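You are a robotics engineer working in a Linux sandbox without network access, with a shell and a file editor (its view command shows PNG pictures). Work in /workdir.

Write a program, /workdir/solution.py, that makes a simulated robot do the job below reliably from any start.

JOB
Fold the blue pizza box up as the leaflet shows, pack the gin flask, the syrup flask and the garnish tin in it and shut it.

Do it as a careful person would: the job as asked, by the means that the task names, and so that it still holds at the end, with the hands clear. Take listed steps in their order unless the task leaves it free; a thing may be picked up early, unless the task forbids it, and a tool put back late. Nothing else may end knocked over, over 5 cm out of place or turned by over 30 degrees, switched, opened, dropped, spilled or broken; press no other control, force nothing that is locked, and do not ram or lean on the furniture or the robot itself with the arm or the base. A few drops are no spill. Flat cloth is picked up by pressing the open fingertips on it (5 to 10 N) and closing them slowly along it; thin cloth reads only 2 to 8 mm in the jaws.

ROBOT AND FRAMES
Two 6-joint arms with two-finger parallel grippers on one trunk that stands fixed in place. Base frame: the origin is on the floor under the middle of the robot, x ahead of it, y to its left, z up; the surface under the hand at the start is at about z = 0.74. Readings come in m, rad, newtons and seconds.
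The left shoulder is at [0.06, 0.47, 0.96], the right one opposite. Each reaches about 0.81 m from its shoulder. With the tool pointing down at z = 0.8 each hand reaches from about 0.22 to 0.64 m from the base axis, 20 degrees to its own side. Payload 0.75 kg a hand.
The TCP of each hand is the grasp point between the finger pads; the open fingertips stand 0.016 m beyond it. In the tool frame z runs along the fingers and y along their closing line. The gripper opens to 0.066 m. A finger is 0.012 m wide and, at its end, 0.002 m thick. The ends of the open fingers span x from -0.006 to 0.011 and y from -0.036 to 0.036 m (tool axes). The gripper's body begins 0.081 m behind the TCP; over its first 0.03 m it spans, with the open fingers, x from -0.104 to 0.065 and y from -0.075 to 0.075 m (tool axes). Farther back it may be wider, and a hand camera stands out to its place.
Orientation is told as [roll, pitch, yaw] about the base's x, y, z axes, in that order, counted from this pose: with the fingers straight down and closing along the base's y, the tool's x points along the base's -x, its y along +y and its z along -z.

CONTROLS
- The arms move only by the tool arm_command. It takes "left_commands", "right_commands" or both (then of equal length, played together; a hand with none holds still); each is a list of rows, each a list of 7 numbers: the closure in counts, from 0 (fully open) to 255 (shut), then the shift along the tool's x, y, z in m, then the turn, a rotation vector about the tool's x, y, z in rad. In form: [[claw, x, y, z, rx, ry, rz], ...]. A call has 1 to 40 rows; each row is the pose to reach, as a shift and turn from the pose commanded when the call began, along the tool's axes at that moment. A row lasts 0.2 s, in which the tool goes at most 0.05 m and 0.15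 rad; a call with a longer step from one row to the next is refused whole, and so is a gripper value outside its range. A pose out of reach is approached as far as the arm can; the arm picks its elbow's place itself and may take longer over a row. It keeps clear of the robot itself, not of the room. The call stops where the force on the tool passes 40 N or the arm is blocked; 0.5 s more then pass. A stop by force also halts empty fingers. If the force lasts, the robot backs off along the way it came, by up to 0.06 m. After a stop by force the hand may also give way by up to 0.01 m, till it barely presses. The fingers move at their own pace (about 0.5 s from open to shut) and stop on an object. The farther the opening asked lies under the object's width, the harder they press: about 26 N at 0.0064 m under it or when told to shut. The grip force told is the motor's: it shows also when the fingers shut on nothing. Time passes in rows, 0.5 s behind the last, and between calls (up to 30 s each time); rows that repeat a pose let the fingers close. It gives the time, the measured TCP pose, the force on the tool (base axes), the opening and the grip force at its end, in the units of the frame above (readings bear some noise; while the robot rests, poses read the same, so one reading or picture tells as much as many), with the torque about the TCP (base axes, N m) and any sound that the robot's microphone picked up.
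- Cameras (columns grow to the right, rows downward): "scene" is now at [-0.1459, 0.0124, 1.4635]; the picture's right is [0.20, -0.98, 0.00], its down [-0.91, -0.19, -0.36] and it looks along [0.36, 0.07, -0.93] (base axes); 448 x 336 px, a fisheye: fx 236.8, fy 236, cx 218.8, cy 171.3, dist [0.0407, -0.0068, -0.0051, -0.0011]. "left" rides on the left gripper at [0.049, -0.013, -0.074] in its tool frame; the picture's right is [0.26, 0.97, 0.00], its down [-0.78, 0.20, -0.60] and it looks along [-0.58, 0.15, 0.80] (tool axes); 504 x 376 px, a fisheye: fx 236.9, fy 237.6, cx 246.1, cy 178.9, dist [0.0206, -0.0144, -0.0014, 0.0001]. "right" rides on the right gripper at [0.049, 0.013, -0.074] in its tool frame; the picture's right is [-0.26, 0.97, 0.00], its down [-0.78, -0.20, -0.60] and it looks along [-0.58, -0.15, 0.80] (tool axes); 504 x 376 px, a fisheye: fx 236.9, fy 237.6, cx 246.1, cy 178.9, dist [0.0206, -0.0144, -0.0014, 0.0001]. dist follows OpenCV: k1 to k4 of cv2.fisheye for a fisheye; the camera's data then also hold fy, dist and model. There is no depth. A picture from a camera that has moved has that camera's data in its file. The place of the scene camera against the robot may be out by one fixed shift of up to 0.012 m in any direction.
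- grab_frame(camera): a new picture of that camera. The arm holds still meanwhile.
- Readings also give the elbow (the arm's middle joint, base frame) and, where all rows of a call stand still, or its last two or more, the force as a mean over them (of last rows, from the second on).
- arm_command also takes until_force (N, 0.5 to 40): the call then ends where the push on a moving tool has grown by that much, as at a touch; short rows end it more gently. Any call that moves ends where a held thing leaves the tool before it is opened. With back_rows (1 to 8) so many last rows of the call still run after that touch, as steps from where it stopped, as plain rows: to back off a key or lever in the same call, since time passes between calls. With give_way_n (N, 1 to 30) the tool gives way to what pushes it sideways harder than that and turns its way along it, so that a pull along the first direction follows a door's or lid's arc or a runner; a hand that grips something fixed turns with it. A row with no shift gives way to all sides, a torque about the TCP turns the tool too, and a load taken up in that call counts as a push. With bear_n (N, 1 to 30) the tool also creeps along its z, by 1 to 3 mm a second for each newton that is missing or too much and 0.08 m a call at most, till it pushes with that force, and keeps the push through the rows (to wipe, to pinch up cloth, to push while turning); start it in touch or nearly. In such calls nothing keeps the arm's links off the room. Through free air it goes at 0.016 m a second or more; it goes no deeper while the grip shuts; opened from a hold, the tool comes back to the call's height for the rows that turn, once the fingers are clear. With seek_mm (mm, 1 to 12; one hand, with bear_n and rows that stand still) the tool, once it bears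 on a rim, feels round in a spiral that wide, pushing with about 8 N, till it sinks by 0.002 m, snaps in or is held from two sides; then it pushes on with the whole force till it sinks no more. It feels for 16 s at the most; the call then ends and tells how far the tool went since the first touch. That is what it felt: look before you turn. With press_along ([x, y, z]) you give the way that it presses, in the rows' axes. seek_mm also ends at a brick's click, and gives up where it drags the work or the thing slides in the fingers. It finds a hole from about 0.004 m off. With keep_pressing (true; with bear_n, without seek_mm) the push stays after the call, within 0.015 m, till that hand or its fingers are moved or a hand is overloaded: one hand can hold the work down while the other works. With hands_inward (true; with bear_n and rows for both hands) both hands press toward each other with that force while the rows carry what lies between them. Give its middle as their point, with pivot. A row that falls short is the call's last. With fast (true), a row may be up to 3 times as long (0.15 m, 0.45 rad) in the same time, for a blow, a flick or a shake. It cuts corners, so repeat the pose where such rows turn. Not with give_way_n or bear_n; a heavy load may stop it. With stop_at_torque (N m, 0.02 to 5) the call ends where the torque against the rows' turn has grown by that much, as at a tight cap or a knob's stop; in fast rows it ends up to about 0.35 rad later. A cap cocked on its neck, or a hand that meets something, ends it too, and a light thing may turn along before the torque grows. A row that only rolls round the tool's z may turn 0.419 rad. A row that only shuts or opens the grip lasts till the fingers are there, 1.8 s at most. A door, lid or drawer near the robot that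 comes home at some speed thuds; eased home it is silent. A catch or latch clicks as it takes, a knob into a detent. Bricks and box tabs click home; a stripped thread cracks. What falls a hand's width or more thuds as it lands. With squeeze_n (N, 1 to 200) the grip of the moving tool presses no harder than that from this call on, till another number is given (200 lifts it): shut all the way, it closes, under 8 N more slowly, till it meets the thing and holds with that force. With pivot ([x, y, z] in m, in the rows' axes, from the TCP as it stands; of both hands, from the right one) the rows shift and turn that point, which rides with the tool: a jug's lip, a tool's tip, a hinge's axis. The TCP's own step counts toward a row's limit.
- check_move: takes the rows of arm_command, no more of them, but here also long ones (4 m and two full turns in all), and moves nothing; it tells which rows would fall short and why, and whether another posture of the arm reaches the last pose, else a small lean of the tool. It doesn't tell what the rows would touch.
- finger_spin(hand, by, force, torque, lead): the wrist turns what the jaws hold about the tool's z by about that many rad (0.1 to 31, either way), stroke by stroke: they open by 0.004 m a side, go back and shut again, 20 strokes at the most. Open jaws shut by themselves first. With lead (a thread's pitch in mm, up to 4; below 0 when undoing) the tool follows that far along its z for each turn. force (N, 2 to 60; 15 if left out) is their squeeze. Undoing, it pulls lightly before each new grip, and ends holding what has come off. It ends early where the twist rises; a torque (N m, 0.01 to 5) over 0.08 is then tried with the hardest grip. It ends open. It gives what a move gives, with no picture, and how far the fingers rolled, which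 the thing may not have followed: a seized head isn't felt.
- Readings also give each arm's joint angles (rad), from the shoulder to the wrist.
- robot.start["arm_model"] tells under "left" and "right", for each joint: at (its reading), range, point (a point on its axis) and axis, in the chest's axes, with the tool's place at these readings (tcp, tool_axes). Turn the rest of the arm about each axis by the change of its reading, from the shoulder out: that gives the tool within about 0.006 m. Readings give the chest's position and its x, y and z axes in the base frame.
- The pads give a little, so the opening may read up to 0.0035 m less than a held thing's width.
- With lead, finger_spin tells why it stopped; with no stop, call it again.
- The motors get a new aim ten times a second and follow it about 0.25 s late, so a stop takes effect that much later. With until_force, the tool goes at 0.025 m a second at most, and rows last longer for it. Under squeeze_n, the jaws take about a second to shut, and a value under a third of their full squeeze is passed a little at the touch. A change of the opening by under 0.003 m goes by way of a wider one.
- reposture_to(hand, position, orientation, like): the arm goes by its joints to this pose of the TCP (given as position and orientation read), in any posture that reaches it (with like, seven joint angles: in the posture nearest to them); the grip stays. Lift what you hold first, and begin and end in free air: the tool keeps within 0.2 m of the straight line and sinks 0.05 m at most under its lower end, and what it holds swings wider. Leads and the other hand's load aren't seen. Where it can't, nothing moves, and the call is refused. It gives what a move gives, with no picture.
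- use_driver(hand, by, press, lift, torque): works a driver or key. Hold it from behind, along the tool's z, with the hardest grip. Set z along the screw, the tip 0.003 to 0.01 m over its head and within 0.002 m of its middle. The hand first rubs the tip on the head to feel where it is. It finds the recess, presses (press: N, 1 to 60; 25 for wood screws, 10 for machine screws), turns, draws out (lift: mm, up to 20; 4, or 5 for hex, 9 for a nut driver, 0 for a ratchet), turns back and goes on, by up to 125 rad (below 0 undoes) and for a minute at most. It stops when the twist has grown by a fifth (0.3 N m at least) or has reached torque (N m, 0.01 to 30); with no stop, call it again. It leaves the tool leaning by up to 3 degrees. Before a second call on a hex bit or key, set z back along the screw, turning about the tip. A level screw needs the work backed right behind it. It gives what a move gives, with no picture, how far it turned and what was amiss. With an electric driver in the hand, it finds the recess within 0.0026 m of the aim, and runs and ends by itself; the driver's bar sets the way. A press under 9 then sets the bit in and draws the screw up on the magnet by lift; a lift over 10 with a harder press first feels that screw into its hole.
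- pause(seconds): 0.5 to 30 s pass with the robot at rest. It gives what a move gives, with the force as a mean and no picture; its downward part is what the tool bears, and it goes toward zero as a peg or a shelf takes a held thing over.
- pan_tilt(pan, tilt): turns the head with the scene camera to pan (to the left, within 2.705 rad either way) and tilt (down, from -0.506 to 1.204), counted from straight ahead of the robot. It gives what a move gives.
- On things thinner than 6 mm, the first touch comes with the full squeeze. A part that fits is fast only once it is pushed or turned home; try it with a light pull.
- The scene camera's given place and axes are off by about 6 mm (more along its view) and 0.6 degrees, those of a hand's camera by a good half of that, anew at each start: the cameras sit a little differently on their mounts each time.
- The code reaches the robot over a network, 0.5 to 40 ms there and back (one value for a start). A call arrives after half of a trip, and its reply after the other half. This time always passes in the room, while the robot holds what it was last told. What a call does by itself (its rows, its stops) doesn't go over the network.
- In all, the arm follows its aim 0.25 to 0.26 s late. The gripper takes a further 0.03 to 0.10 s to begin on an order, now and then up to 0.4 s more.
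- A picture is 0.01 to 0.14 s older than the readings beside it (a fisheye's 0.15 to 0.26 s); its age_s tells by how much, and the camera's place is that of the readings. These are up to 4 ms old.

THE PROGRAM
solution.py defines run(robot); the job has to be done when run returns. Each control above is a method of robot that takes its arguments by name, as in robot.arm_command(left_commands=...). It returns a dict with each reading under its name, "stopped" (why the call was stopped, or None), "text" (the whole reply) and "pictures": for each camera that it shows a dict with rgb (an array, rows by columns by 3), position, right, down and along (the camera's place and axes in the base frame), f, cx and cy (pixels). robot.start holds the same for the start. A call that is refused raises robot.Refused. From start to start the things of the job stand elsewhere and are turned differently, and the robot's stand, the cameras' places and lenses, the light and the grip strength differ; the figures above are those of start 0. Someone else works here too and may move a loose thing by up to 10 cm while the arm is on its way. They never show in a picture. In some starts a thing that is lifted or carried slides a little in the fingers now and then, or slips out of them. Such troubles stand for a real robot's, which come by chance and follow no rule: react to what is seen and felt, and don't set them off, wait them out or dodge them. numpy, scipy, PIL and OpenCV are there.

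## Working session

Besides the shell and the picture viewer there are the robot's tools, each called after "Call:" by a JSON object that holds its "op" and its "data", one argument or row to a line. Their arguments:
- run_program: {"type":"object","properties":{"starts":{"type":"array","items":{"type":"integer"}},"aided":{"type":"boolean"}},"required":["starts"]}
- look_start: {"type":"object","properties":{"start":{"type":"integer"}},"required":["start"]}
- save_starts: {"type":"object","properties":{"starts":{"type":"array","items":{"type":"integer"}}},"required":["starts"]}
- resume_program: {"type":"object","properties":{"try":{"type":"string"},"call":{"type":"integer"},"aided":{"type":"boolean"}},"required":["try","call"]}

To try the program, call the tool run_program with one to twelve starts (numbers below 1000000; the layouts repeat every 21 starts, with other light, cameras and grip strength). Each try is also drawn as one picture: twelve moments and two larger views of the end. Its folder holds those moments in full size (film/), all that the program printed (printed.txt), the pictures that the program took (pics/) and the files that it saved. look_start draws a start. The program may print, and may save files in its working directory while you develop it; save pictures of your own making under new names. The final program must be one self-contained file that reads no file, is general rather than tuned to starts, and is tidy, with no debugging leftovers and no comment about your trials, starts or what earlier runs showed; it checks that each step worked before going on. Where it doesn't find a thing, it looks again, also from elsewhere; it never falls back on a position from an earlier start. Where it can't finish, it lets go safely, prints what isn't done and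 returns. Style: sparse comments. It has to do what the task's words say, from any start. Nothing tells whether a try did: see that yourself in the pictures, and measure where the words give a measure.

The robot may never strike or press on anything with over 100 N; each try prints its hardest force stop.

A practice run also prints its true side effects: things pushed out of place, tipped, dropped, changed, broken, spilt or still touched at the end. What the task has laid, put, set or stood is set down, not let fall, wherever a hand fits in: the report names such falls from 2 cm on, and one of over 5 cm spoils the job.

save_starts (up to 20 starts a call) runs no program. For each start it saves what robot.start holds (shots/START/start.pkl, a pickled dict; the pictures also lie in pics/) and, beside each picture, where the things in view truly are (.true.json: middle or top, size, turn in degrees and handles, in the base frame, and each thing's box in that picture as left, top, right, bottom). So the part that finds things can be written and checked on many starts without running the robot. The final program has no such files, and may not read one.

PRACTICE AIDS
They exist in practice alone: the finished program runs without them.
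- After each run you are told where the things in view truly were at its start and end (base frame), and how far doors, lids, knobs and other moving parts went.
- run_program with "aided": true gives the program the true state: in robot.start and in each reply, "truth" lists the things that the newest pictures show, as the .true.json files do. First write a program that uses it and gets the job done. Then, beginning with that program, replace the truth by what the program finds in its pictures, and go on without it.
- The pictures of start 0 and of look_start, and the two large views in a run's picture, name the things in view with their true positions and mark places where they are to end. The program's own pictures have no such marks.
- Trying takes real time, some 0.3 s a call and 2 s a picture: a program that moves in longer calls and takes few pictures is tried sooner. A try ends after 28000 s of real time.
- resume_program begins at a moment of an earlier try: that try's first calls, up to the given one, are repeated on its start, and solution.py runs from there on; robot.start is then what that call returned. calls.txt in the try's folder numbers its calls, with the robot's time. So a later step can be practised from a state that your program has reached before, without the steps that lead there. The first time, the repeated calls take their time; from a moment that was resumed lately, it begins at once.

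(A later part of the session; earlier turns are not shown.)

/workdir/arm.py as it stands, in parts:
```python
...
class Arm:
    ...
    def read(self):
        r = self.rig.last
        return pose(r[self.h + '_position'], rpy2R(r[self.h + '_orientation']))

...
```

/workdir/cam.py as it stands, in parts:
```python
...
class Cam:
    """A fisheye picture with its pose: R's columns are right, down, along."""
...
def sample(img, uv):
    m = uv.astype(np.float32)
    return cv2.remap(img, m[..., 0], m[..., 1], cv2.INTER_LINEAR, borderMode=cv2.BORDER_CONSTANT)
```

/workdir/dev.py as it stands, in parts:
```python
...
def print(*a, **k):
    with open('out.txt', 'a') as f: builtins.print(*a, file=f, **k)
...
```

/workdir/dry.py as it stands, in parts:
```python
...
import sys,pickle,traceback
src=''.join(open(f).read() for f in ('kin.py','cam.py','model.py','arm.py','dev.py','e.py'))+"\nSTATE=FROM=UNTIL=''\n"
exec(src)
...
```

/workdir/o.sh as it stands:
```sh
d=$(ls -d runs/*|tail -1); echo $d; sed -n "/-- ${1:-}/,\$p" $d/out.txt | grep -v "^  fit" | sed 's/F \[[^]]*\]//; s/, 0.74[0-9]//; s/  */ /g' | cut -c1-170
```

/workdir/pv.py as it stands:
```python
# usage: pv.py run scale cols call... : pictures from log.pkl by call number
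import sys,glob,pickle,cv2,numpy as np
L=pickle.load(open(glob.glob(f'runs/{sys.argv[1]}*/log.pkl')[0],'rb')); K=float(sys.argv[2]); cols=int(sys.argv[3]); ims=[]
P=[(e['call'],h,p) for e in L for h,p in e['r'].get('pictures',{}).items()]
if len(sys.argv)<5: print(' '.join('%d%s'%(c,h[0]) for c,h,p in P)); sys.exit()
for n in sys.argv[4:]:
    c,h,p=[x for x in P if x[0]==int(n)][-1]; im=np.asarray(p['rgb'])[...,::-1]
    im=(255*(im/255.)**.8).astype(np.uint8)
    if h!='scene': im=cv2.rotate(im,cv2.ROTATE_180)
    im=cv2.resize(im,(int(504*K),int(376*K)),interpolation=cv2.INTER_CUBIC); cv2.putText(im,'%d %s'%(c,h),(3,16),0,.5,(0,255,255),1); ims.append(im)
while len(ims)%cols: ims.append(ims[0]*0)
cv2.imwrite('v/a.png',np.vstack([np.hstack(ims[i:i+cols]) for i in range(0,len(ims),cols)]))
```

Call:
{"op": "resume_program", "data": {
  "try": "068_start12",
  "call": 369,
  "aided": true
}}

```text
start 12: the program ran to its end; ended at 853 s after 117 calls; force stops 0; side effects: none; picture: runs/069_start12/film.png
truly, at the start (base frame, m): blue pizza box middle [0.321, -0.162, 0.741], turned 170.0 degrees; gin flask middle [0.354, 0.23, 0.751], turned 14.0 degrees; blue pizza box inside top [0.32, -0.164, 0.743], turned 170.0 degrees; syrup flask middle [0.596, 0.126, 0.751], turned 80.0 degrees; garnish tin middle [0.452, 0.112, 0.752], turned 22.0 degrees; blue pizza box front wall middle [0.342, -0.041, 0.741], turned to -0.0 degrees (shut 90.0, open 0.0); blue pizza box inner wall middle [0.352, 0.015, 0.741], turned to 0.0 degrees (shut 90.0, open 0.0); blue pizza box wall top middle [0.347, -0.013, 0.741], turned to -0.0 degrees (shut 90.0, open 0.0); blue pizza box left side middle [0.436, -0.182, 0.741], turned to 0.0 degrees (shut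 90.0, open 0.0); blue pizza box right side middle [0.205, -0.142, 0.741], turned to -0.0 degrees (shut 90.0, open 0.0); blue pizza box left front ear middle [0.457, -0.062, 0.741], turned to -0.0 degrees (shut 90.0, open 0.0); blue pizza box right front ear middle [0.227, -0.021, 0.741], turned to -0.0 degrees (shut 90.0, open 0.0); blue pizza box back wall middle [0.299, -0.282, 0.741], turned to -0.0 degrees (shut 90.0, open 0.0); blue pizza box left back ear middle [0.415, -0.302, 0.741], turned to 0.0 degrees (shut 90.0, open 0.0); blue pizza box right back ear middle [0.184, -0.262, 0.741], turned to 0.0 degrees (shut 90.0, open 0.0); blue pizza box lid middle [0.279, -0.398, 0.741], turned to 0.0 degrees (shut 90.0, open 0.0)
truly, at the end (base frame, m): blue pizza box inside top [0.378, -0.009, 0.743], turned -179.0 degrees; syrup flask middle [0.569, 0.031, 0.751], turned 83.0 degrees; blue pizza box left lid wing middle [0.466, -0.005, 0.779], turned to 87.9 degrees (shut 90.0, open 0.0); blue pizza box left side middle [0.47, -0.005, 0.767], turned to 89.9 degrees (shut 90.0, open 0.0); blue pizza box wall top middle [0.376, 0.087, 0.793], turned to 81.3 degrees (shut 90.0, open 0.0); blue pizza box lid middle [0.378, -0.012, 0.799], turned to 86.1 degrees (shut 90.0, open 0.0); blue pizza box lid flap middle [0.376, 0.076, 0.784], turned to 100.7 degrees (shut 90.0, open 0.0); blue pizza box front wall middle [0.376, 0.09, 0.767], turned to 89.5 degrees (shut 90.0, open 0.0); blue pizza box right lid wing middle [0.291, -0.01, 0.779], turned to 88.4 degrees (shut 90.0, open 0.0); blue pizza box right side middle [0.287, -0.009, 0.767], turned to 90.9 degrees (shut 90.0, open 0.0); leaflet middle [0.694, -0.234, 0.873], turned -84.0 degrees; siphon spout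 middle [0.492, 0.48, 0.778], turned -90.0 degrees; charger holder middle [0.62, 0.455, 0.777], turned -90.0 degrees; soda charger middle [0.49, 0.53, 0.778], turned -90.0 degrees; drying block middle [0.49, 0.53, 0.76], turned -90.0 degrees; riser tube middle [0.49, 0.58, 0.831], turned -90.0 degrees
truly, parts that move: blue pizza box front wall turns from 90 (shut) to 0 (open) degrees: -0 at the start, -0 to 90 on the way, 89.5 at the end; blue pizza box inner wall turns from 90 (shut) to 0 (open) degrees: 0 at the start, 0 to 99 on the way, 97.8 at the end; blue pizza box wall top turns from 90 (shut) to 0 (open) degrees: -0 at the start, -0 to 81.5 on the way, 81.3 at the end; blue pizza box left side turns from 90 (shut) to 0 (open) degrees: 0 at the start, 0 to 90.1 on the way, 89.9 at the end; blue pizza box right side turns from 90 (shut) to 0 (open) degrees: -0 at the start, -0 to 91.1 on the way, 90.9 at the end; blue pizza box left front ear turns from 90 (shut) to 0 (open) degrees: -0 at the start, -0 to 89.6 on the way, 89.6 at the end; blue pizza box right front ear turns from 90 (shut) to 0 (open) degrees: -0 at the start, -0 to 89.6 on the way, 89.6 at the end; blue pizza box back wall turns from 90 (shut) to 0 (open) degrees: -0 at the start, -0 to 90.5 on the way, 90.5 at the end
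```

```bash
cd /workdir && sh o.sh; python3 pv.py 069 1 1
```

```text
runs/069_start12
-- flatten call 369 t 693
#379 under tip [ 4.1 -286.7 126.8] op 66 f 0.0 
#382 narrow tip [ 2. -292. 127.8] op 34 f 0.2 box=(0.359, -0.02, 0.0, 0)
#385 20 tip [ 3.4 -276.5 121.4] op 34 f 0.4 lid=-1.0 flap=95
#388 35 tip [ 3.3 -265. 114.2] op 34 f 0.8 lid=-0.4 flap=123
#391 50 tip [ 2.1 -253.5 105.6] op 34 f 1.3 back=36 lid=-1.3 flap=135 box=(0.359, -0.019, 0.0, 0)
#395 flat tip [ 1.8 -255. 102.5] op 10 f 4.6 back=34 flap=168 box=(0.359, -0.02, 0.0, 0)
#400 open tip [ 6.4 -258.5 99. ] op 66 f 0.1 back=33 flap=104
#404 rest tip [ 3.1 -328.4 139.6] op 66 f 0.1 lid=-1.4
-- lift call 404 t 733
t0 32.39074274415685
#415 stopper tip [ 27.7 101.9 35.8] op 66 f 0.0 inner=98 top=81 box=(0.359, -0.022, 0.0, 0)
#419 under tip [ 58.7 -250.5 78.7] op 66 f 0.0 back=34
#421 85 tip [ 60.8 -122.5 169. ] op 66 f 0.1 back=79 e+-=89 e--=89 lid=4.3
#423 128 tip [ 63.1 -27.2 148.5] op 66 f 0.5 back=90 e+-=90 e--=90 lid=33
#426 free lid=34
#433 ready tip [ 63.2 -26. 147.3] op 66 f 0.1 
-- tuck call 433 t 779
off [ 0.1 8.3 -5.3]
#441 beside tip [-65.8 -45.2 141.2] op 66 f 0.1 lid=36
#447 both tip [-49.2 -51.7 143.1] op 66 f 0.1 lid=33 w-=58 box=(0.364, -0.018, -1.0, 0)
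#447 tip [ 45. -31.2 144.4] op 66 f 0.2 
#453 squeezed tip [-23.5 -53.7 144.1] op 66 f 0.5 lid=32 w+=113 w-=112 box=(0.368, -0.014, 0.0, 0)
#453 tip [ 10.8 -35.1 146.3] op 66 f 1.1 
#457 132 tip [-22.3 -41.9 135.3] op 66 f 0.2 lid=40 w+=114 w-=115 box=(0.368, -0.014, 0.0, 0)
#461 143 tip [-21.9 -28.1 120.4] op 66 f 0.4 back=89 lid=54 w-=119 flap=103
#467 let go tip [ 39. -8. 119.7] op 66 f 0.1 back=90 lid=52 w+=88 w-=89 box=(0.371, -0.013, -1.0, 0)
-- shut call 467 t 803
#473 160 tip [45.4 12.1 86.4] op 66 f 1.0 lid=71 box=(0.377, -0.008, 1.0, 0)
#476 171 tip [45.1 16.4 63.5] op 66 f 0.2 lid=83 w-=88 box=(0.378, -0.007, 1.0, 0)
#479 pressed tip [50.2 22.2 57.3] op 66 f 0.8 lid=86 flap=100
#482 shut flap=101
#486 later 
-- end call 486 t 853
0s 376r 379r 382r 385r 388r 391r 394r 395s 399r 400s 403r 404s 413l 418r 421s 423s 426s 430l 432r 433s 434s 441l 444r 446l 447s 450r 452l 453s 456r 457s 460r 461s 465r 467l 470l 473l 476l 479l 482s 485l 486s
```

```bash
cd /workdir && python3 pv.py 069 0.8 4 430 434 441 444 452 453 460 467 470 473 479 486
```

```text
(no output)
```

View /workdir/v/a.png

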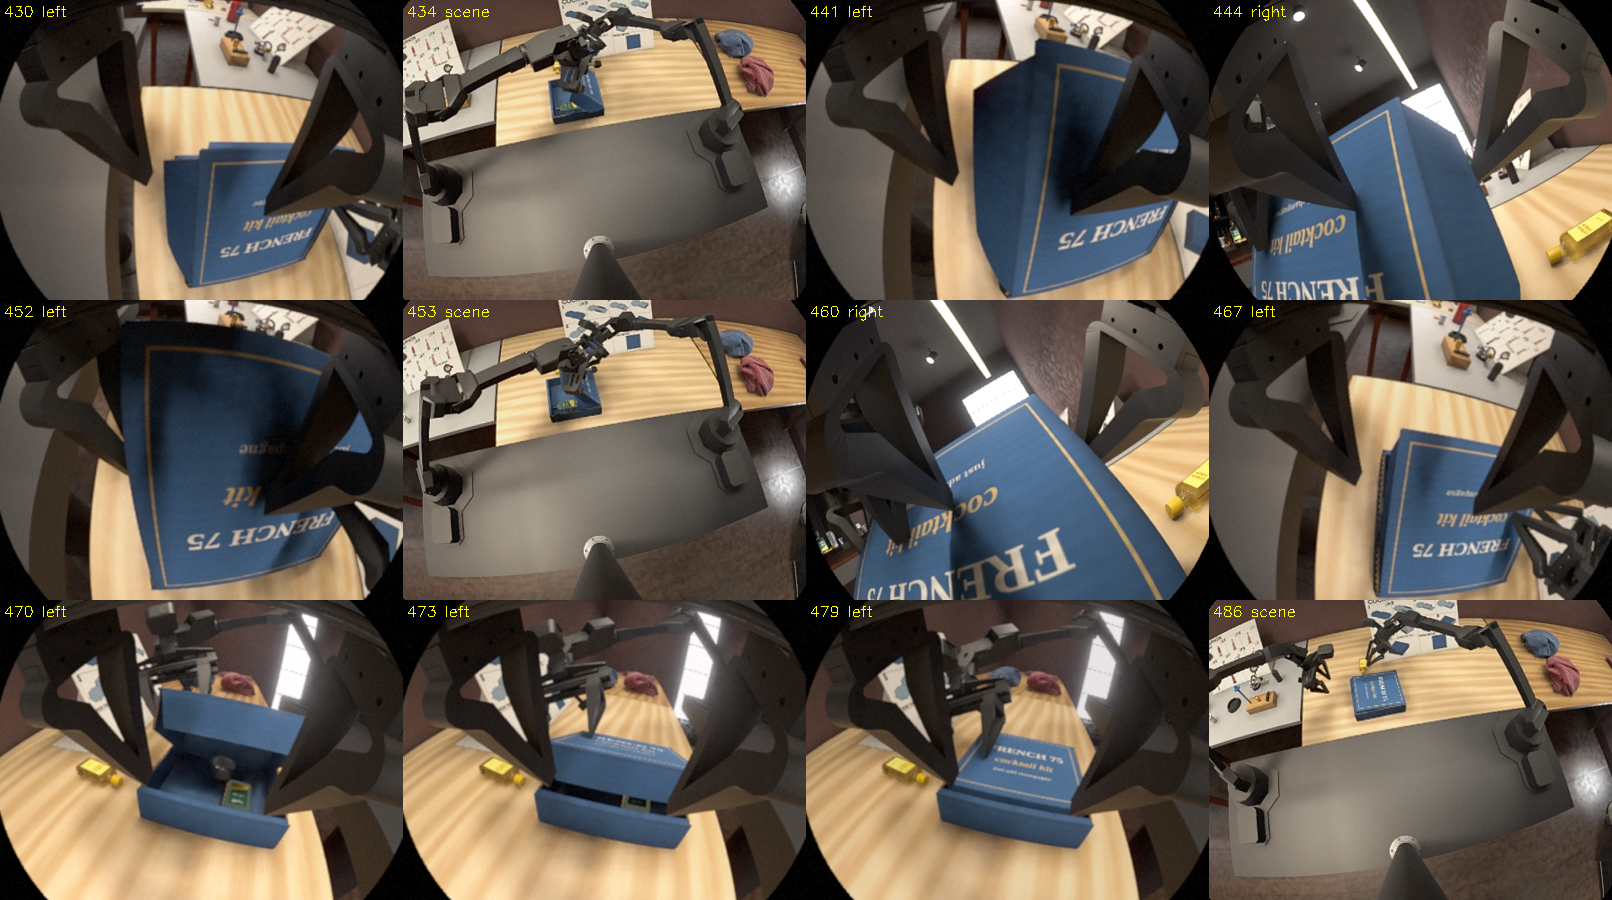

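```bash
cd /workdir
cp e.py e069.py; python3 pv.py 052 1 1; cat runs/052*/out.txt | grep -E "fit|pinched|^--" | cut -c1-140; python3 pv.py 056 1 1
```

```text
26r 52r 57r 90r 103r 109r 125r 135r 145r 155r 166r 196l 205l 223l
-- far call 10 t 13
  fit 26 180 corr [-0.8  2.  -0.2] [-1.5 -1.2 -1.1]
  fit 52 113 corr [-11.4  15.6   0.3] [-2.7 -2.8  1.1]
-- shift call 54 t 90
  fit 57 164 corr [-0.3  1.1 -0.2] [-1.3 -1.4 -0.8]
#59 pinched tip [ 91.  -51.1  22.3] op 2 f 33.0 F [3 2 6] s+=91 box=(0.351, -0.135, 0.741, -12.0, 0)
-- near call 77 t 129
  fit 90 107 corr [ 0.1  2.7 -0.1] [-0.5 -0.9 -1.3]
  fit 103 157 corr [-0.1  4.7 -0.2] [-1.3 -0.  -1. ]
-- shift2 call 105 t 188
  fit 109 125 corr [-10.9  12.1  -1. ] [-2.7 -2.9  1.2]
#111 pinched tip [ 92.2 -54.1  20.4] op 2 f 33.1 F [-8 -5  5] s+=89 s-=93 box=(0.411, -0.11, 0.742, -5.0, 0)
-- ears call 114 t 207
  fit 125 145 corr [-1.8  4.  -0.8] [-1.  -1.4 -1.4]
#127 pinched tip [ 98.  124.4  28.9] op 2 f 32.6 F [-18 -20   2] inner=0.3 s+=90 e++=-15 back=-0.3
  fit 135 72 corr [ 1.2  1.6 -0.2] [-0.5 -1.6 -1. ]
#137 pinched tip [-98.  121.1  31. ] op 2 f 32.7 F [-3 -5  3] front=-1.0 inner=0.7 s-=91 e-+=-15 back=0.2 box=(0.36, -0.13, 0.742, 1.0, 0)
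  fit 145 104 corr [ 2.   0.2 -1. ] [-1.8 -0.3  1.5]
#147 pinched tip [ 102.4 -125.    31.4] op 2 f 32.7 F [15  8 -1] s+=90 e+-=-18 e--=-37 box=(0.366, -0.131, 0.742, 3.0, 0)
  fit 155 88 corr [0.5 1.1 0.4] [-1.  -0.5 -1. ]
#157 pinched tip [ -98.9 -121.3   35.7] op 2 f 32.9 F [-8 -8  1] front=-0.4 inner=0.4 s-=90 e--=-15 box=(0.371, -0.133, 0.742, 4.0, 0)
-- crack call 163 t 343
  fit 166 110 corr [-9.8  3.7 -2.1] [-1.9 -2.5  1.2]
#168 pinched tip [ 92.  -58.5  22.9] op 2 f 33.1 F [4 1 7] front=-0.0 s+=91 e--=86 box=(0.36, -0.135, 0.741, 5.0, 0)
-- raise call 185 t 383
  fit 196 64 corr [-1.8 -3.7 -0.5] [0.2 0.1 1.5]
-- roll call 202 t 418
  fit 205 34 corr [-3.7 -2.5 -0.2] [ 0.   0.9 -0.6]
  fit 223 164 corr [ 0.8 -5.4 -1.1] [ 0.2 -0.7  3.4]
-- back call 223 t 455
209l 231l
```

```bash
cd /workdir && python3 pv.py 052 0.8 4 26 52 57 90 109 125 135 145 155 166 196 205
```

```text
(no output)
```

View /workdir/v/a.png

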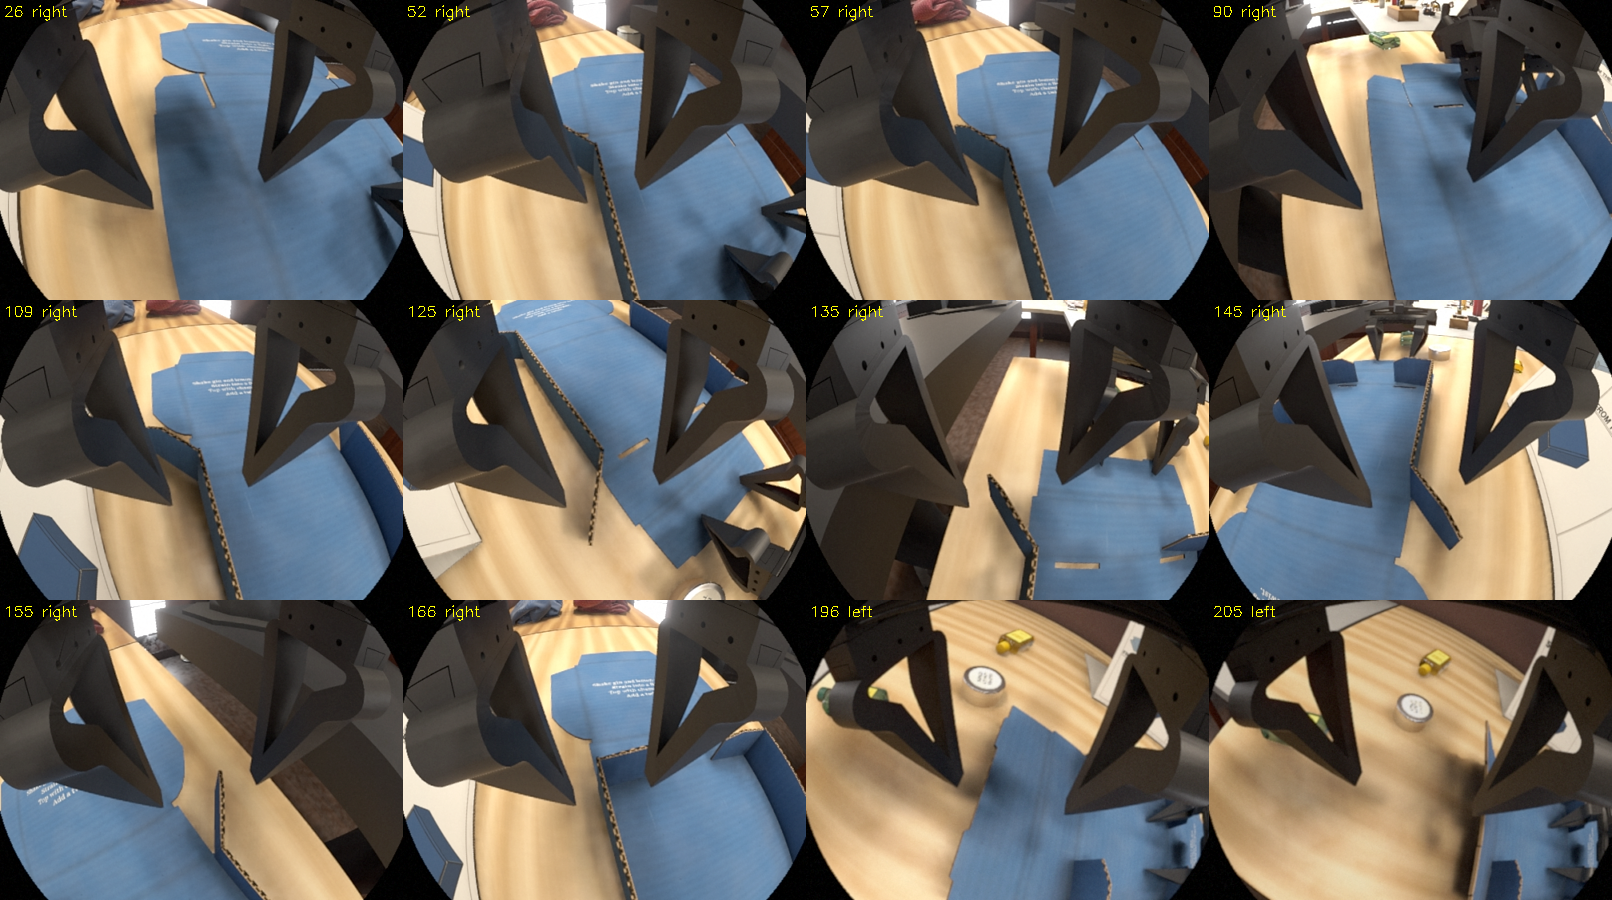

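```bash
cd /workdir && python3 - <<'E'
import pickle,glob,cv2,numpy as np
ims=[]
for i in range(20):
    L=pickle.load(open(glob.glob(f'runs/00[67]_start{i}/log.pkl')[0],'rb'))
    P=[p for e in L for h,p in (e.get('r',e).get('pictures') or {}).items() if h=='scene']
    im=np.asarray(P[-1]['rgb'])[...,::-1][40:250,60:400]; im=im.copy(); cv2.putText(im,str(i),(3,16),0,.5,(0,255,255),1); ims.append(im)
cv2.imwrite('v/b.png',np.vstack([np.hstack(ims[i:i+5]) for i in range(0,20,5)]))
E
```

```text
(no output)
```

View /workdir/v/b.png

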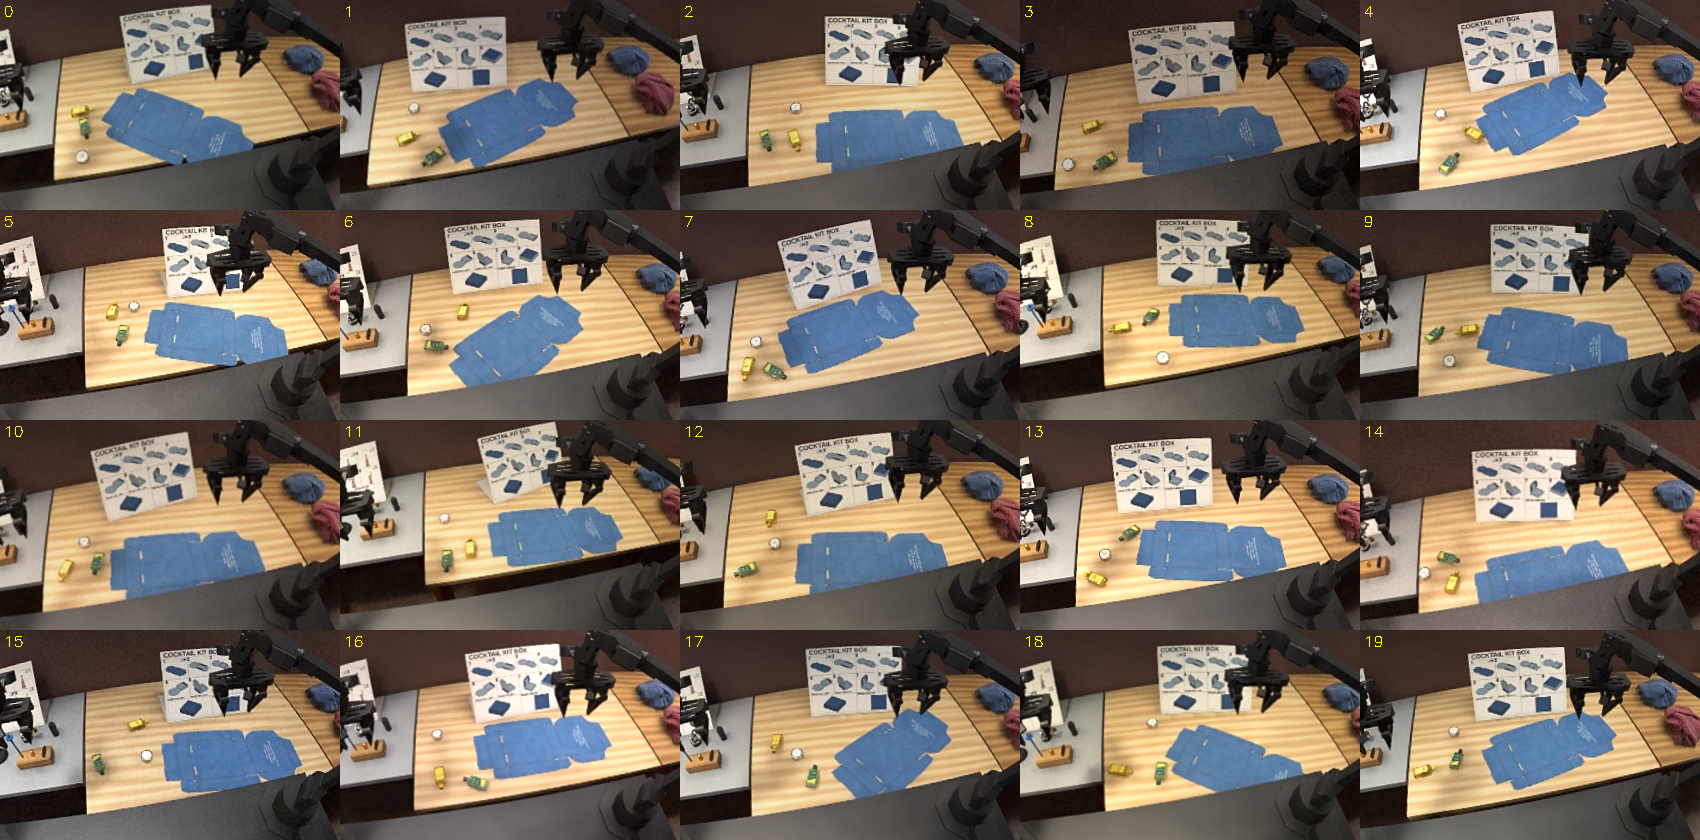

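```bash
cd /workdir && cat > lay.py <<'E'
import pickle,glob,json,numpy as np
def layout(i):
    L=pickle.load(open(glob.glob(f'runs/00[67]_start{i}/log.pkl')[0],'rb')); T={}
    for f in glob.glob(f'shots/{i}/pics/*.true.json'):
        j=json.load(open(f))
        for t in (j if isinstance(j,list) else j['things']): T[t['name']]=t
    for e in L:
        for t in e.get('r',e).get('truth') or []: T[t['name']]=t
    P=[p for e in L for h,p in (e.get('r',e).get('pictures') or {}).items() if h=='scene']
    return T,P
if __name__=='__main__':
  for i in range(20):
    T,P=layout(i); b=T['blue pizza box']
    f=lambda n:'%3.0f %4.0f %4.0f'%(T[n]['centre'][0]*1000,T[n]['centre'][1]*1000,T[n]['yaw'])
    print('%2d box %3.0f %4.0f %3.0f | gin'%(i,b['centre'][0]*1000,b['centre'][1]*1000,b['yaw']%360-180),f('gin flask'),'| syr',f('syrup flask'),'| tin',f('garnish tin')[:8],'| leaf',f('leaflet'))
  print(T['gin flask'],T['leaflet'],T['garnish tin'],[n for n in T if 'pizza' not in n])
E
python3 lay.py
```

```text
Traceback (most recent call last):
  File "/workdir/lay.py", line 15, in <module>
    print('%2d box %3.0f %4.0f %3.0f | gin'%(i,b['centre'][0]*1000,b['centre'][1]*1000,b['yaw']%360-180),f('gin flask'),'| syr',f('syrup flask'),'| tin',f('garnish tin')[:8],'| leaf',f('leaflet'))
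                                                                                                                                                                                       ~^^^^^^^^^^^
  File "/workdir/lay.py", line 14, in <lambda>
    f=lambda n:'%3.0f %4.0f %4.0f'%(T[n]['centre'][0]*1000,T[n]['centre'][1]*1000,T[n]['yaw'])
                                    ~^^^
KeyError: 'leaflet'
```

```bash
cd /workdir && sed -i "s/f=lambda n:'%3.0f/f=lambda n:'-' if n not in T else '%3.0f/; s/T\['leaflet'\],//" lay.py && python3 lay.py | cut -c1-900
```

```text
 0 box 417 -132 -37 | gin 437  146   98 | syr 529  156 -178 | tin 310  158 | leaf -
 1 box 417 -133  17 | gin 307  113   31 | syr 411  203 -164 | tin 555  180 | leaf -
 2 box 329 -241  -8 | gin 393  144  102 | syr 372   36   99 | tin 528   18 | leaf -
 3 box 352 -120  -6 | gin 299  174   25 | syr 469  218 -167 | tin 309  311 | leaf 643 -186  -92
 4 box 473 -176  19 | gin 304  150 -132 | syr 417   61  -45 | tin 536  184 | leaf -
 5 box 405 -280 -21 | gin 436   19   70 | syr 577   44 -108 | tin 573  -47 | leaf -
 6 box 345 -154  29 | gin 403  104  162 | syr 566  -17 -108 | tin 490  144 | leaf -
 7 box 445  -97  13 | gin 304  135  140 | syr 336  238   76 | tin 448  203 | leaf -
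 8 box 457 -306 -10 | gin 511  -29   49 | syr 479   99    2 | tin 308  -48 | leaf -
 9 box 389 -175 -22 | gin 474  203 -139 | syr 467   75    1 | tin 337  147 | leaf -
10 box 330 -143  -5 | gin 379  106   73 | syr 369  230   65 | tin 486  151 | leaf -
11 box 444 -298  -3 | gin 377   82   84 | syr 424  -12  -96 | tin 594   79 | leaf -
12 box 321 -162 -10 | gin 354  230   14 | syr 596  126   80 | tin 452  112 | leaf -
13 box 391 -181 -14 | gin 504   51   31 | syr 320  194  -33 | tin 415  150 | leaf -
14 box 260 -151   1 | gin 426  145  151 | syr 318  132 -113 | tin 373  241 | leaf 653 -206 -100
15 box 363 -332  -6 | gin 411  114  103 | syr 588  -61 -165 | tin 412  -70 | leaf -
16 box 457 -233   0 | gin 314  -10  -29 | syr 356  116   93 | tin 570  121 | leaf -
17 box 370 -305  29 | gin 338  -16 -109 | syr 527  112   76 | tin 449   31 | leaf 734 -270  -95
18 box 359 -283 -37 | gin 335  -41   72 | syr 375  103  160 | tin 591  -45 | leaf 721 -311  -97
19 box 441 -203  12 | gin 455  112 -111 | syr 427  247 -171 | tin 605  120 | leaf -
{'name': 'gin flask', 'centre': [0.455, 0.112, 0.751], 'size': [0.04, 0.093, 0.022], 'yaw': -111.0, 'tilt': 0, 'foot_top_z': [0.74, 0.762]} {'name': 'garnish tin', 'centre': [0.605, 0.12, 0.752], 'size': [0.048, 0.048, 0.024], 'yaw': -20.0, 'tilt': 0, 'foot_top_z': [0.74, 0.764]} ['gin flask', 'syrup flask', 'garnish tin', 'siphon spout']
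```

```bash
cd /workdir && cat > lib.py <<'E'
import pickle,glob,sys,time,builtins
def load(*files):
    exec(''.join(open(f).read() for f in files), globals())
def log(run): return pickle.load(open(glob.glob(f'runs/{run}*/log.pkl')[0],'rb'))
E
cat > t.py <<'E'
from lib import *
import lib; lib.load('kin.py','cam.py','model.py'); from lib import *
out=[]
for h in ('right','left'):
    ims=[]
    for i in range(20):
        p=pickle.load(open(f'shots/{i}/start.pkl','rb'))['pictures'][h]; cam=Cam(p)
        u,v=np.meshgrid(np.arange(-260,260),np.arange(-200,200)); m=np.stack([u,v],-1)/237*cam.f+cam.c
        ims.append(sample(cam.rgb.max(2),m))
    ims=np.array(ims); a=np.sort(ims,0)[-3]; out.append(a)
    if h=='left': out[-1]=a[:,::-1]
im=cv2.cvtColor(np.hstack(out),cv2.COLOR_GRAY2BGR); im=(255*(im/255)**.7).astype(np.uint8); im=cv2.resize(im,None,fx=1.5,fy=1.5)
for k in range(-250,260,50):
    for o in (0,780): cv2.line(im,(o+int((k+260)*1.5),0),(o+int((k+260)*1.5),600),(0,255,0) if k else (0,0,255),1); cv2.putText(im,str(k),(o+int((k+260)*1.5),12),0,.4,(0,255,255))
    cv2.line(im,(0,int((k+200)*1.5)),(1560,int((k+200)*1.5)),(0,255,0) if k else (0,0,255),1)
cv2.imwrite('v/a.png',im)
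E
python3 t.py
```

```text
(no output)
```

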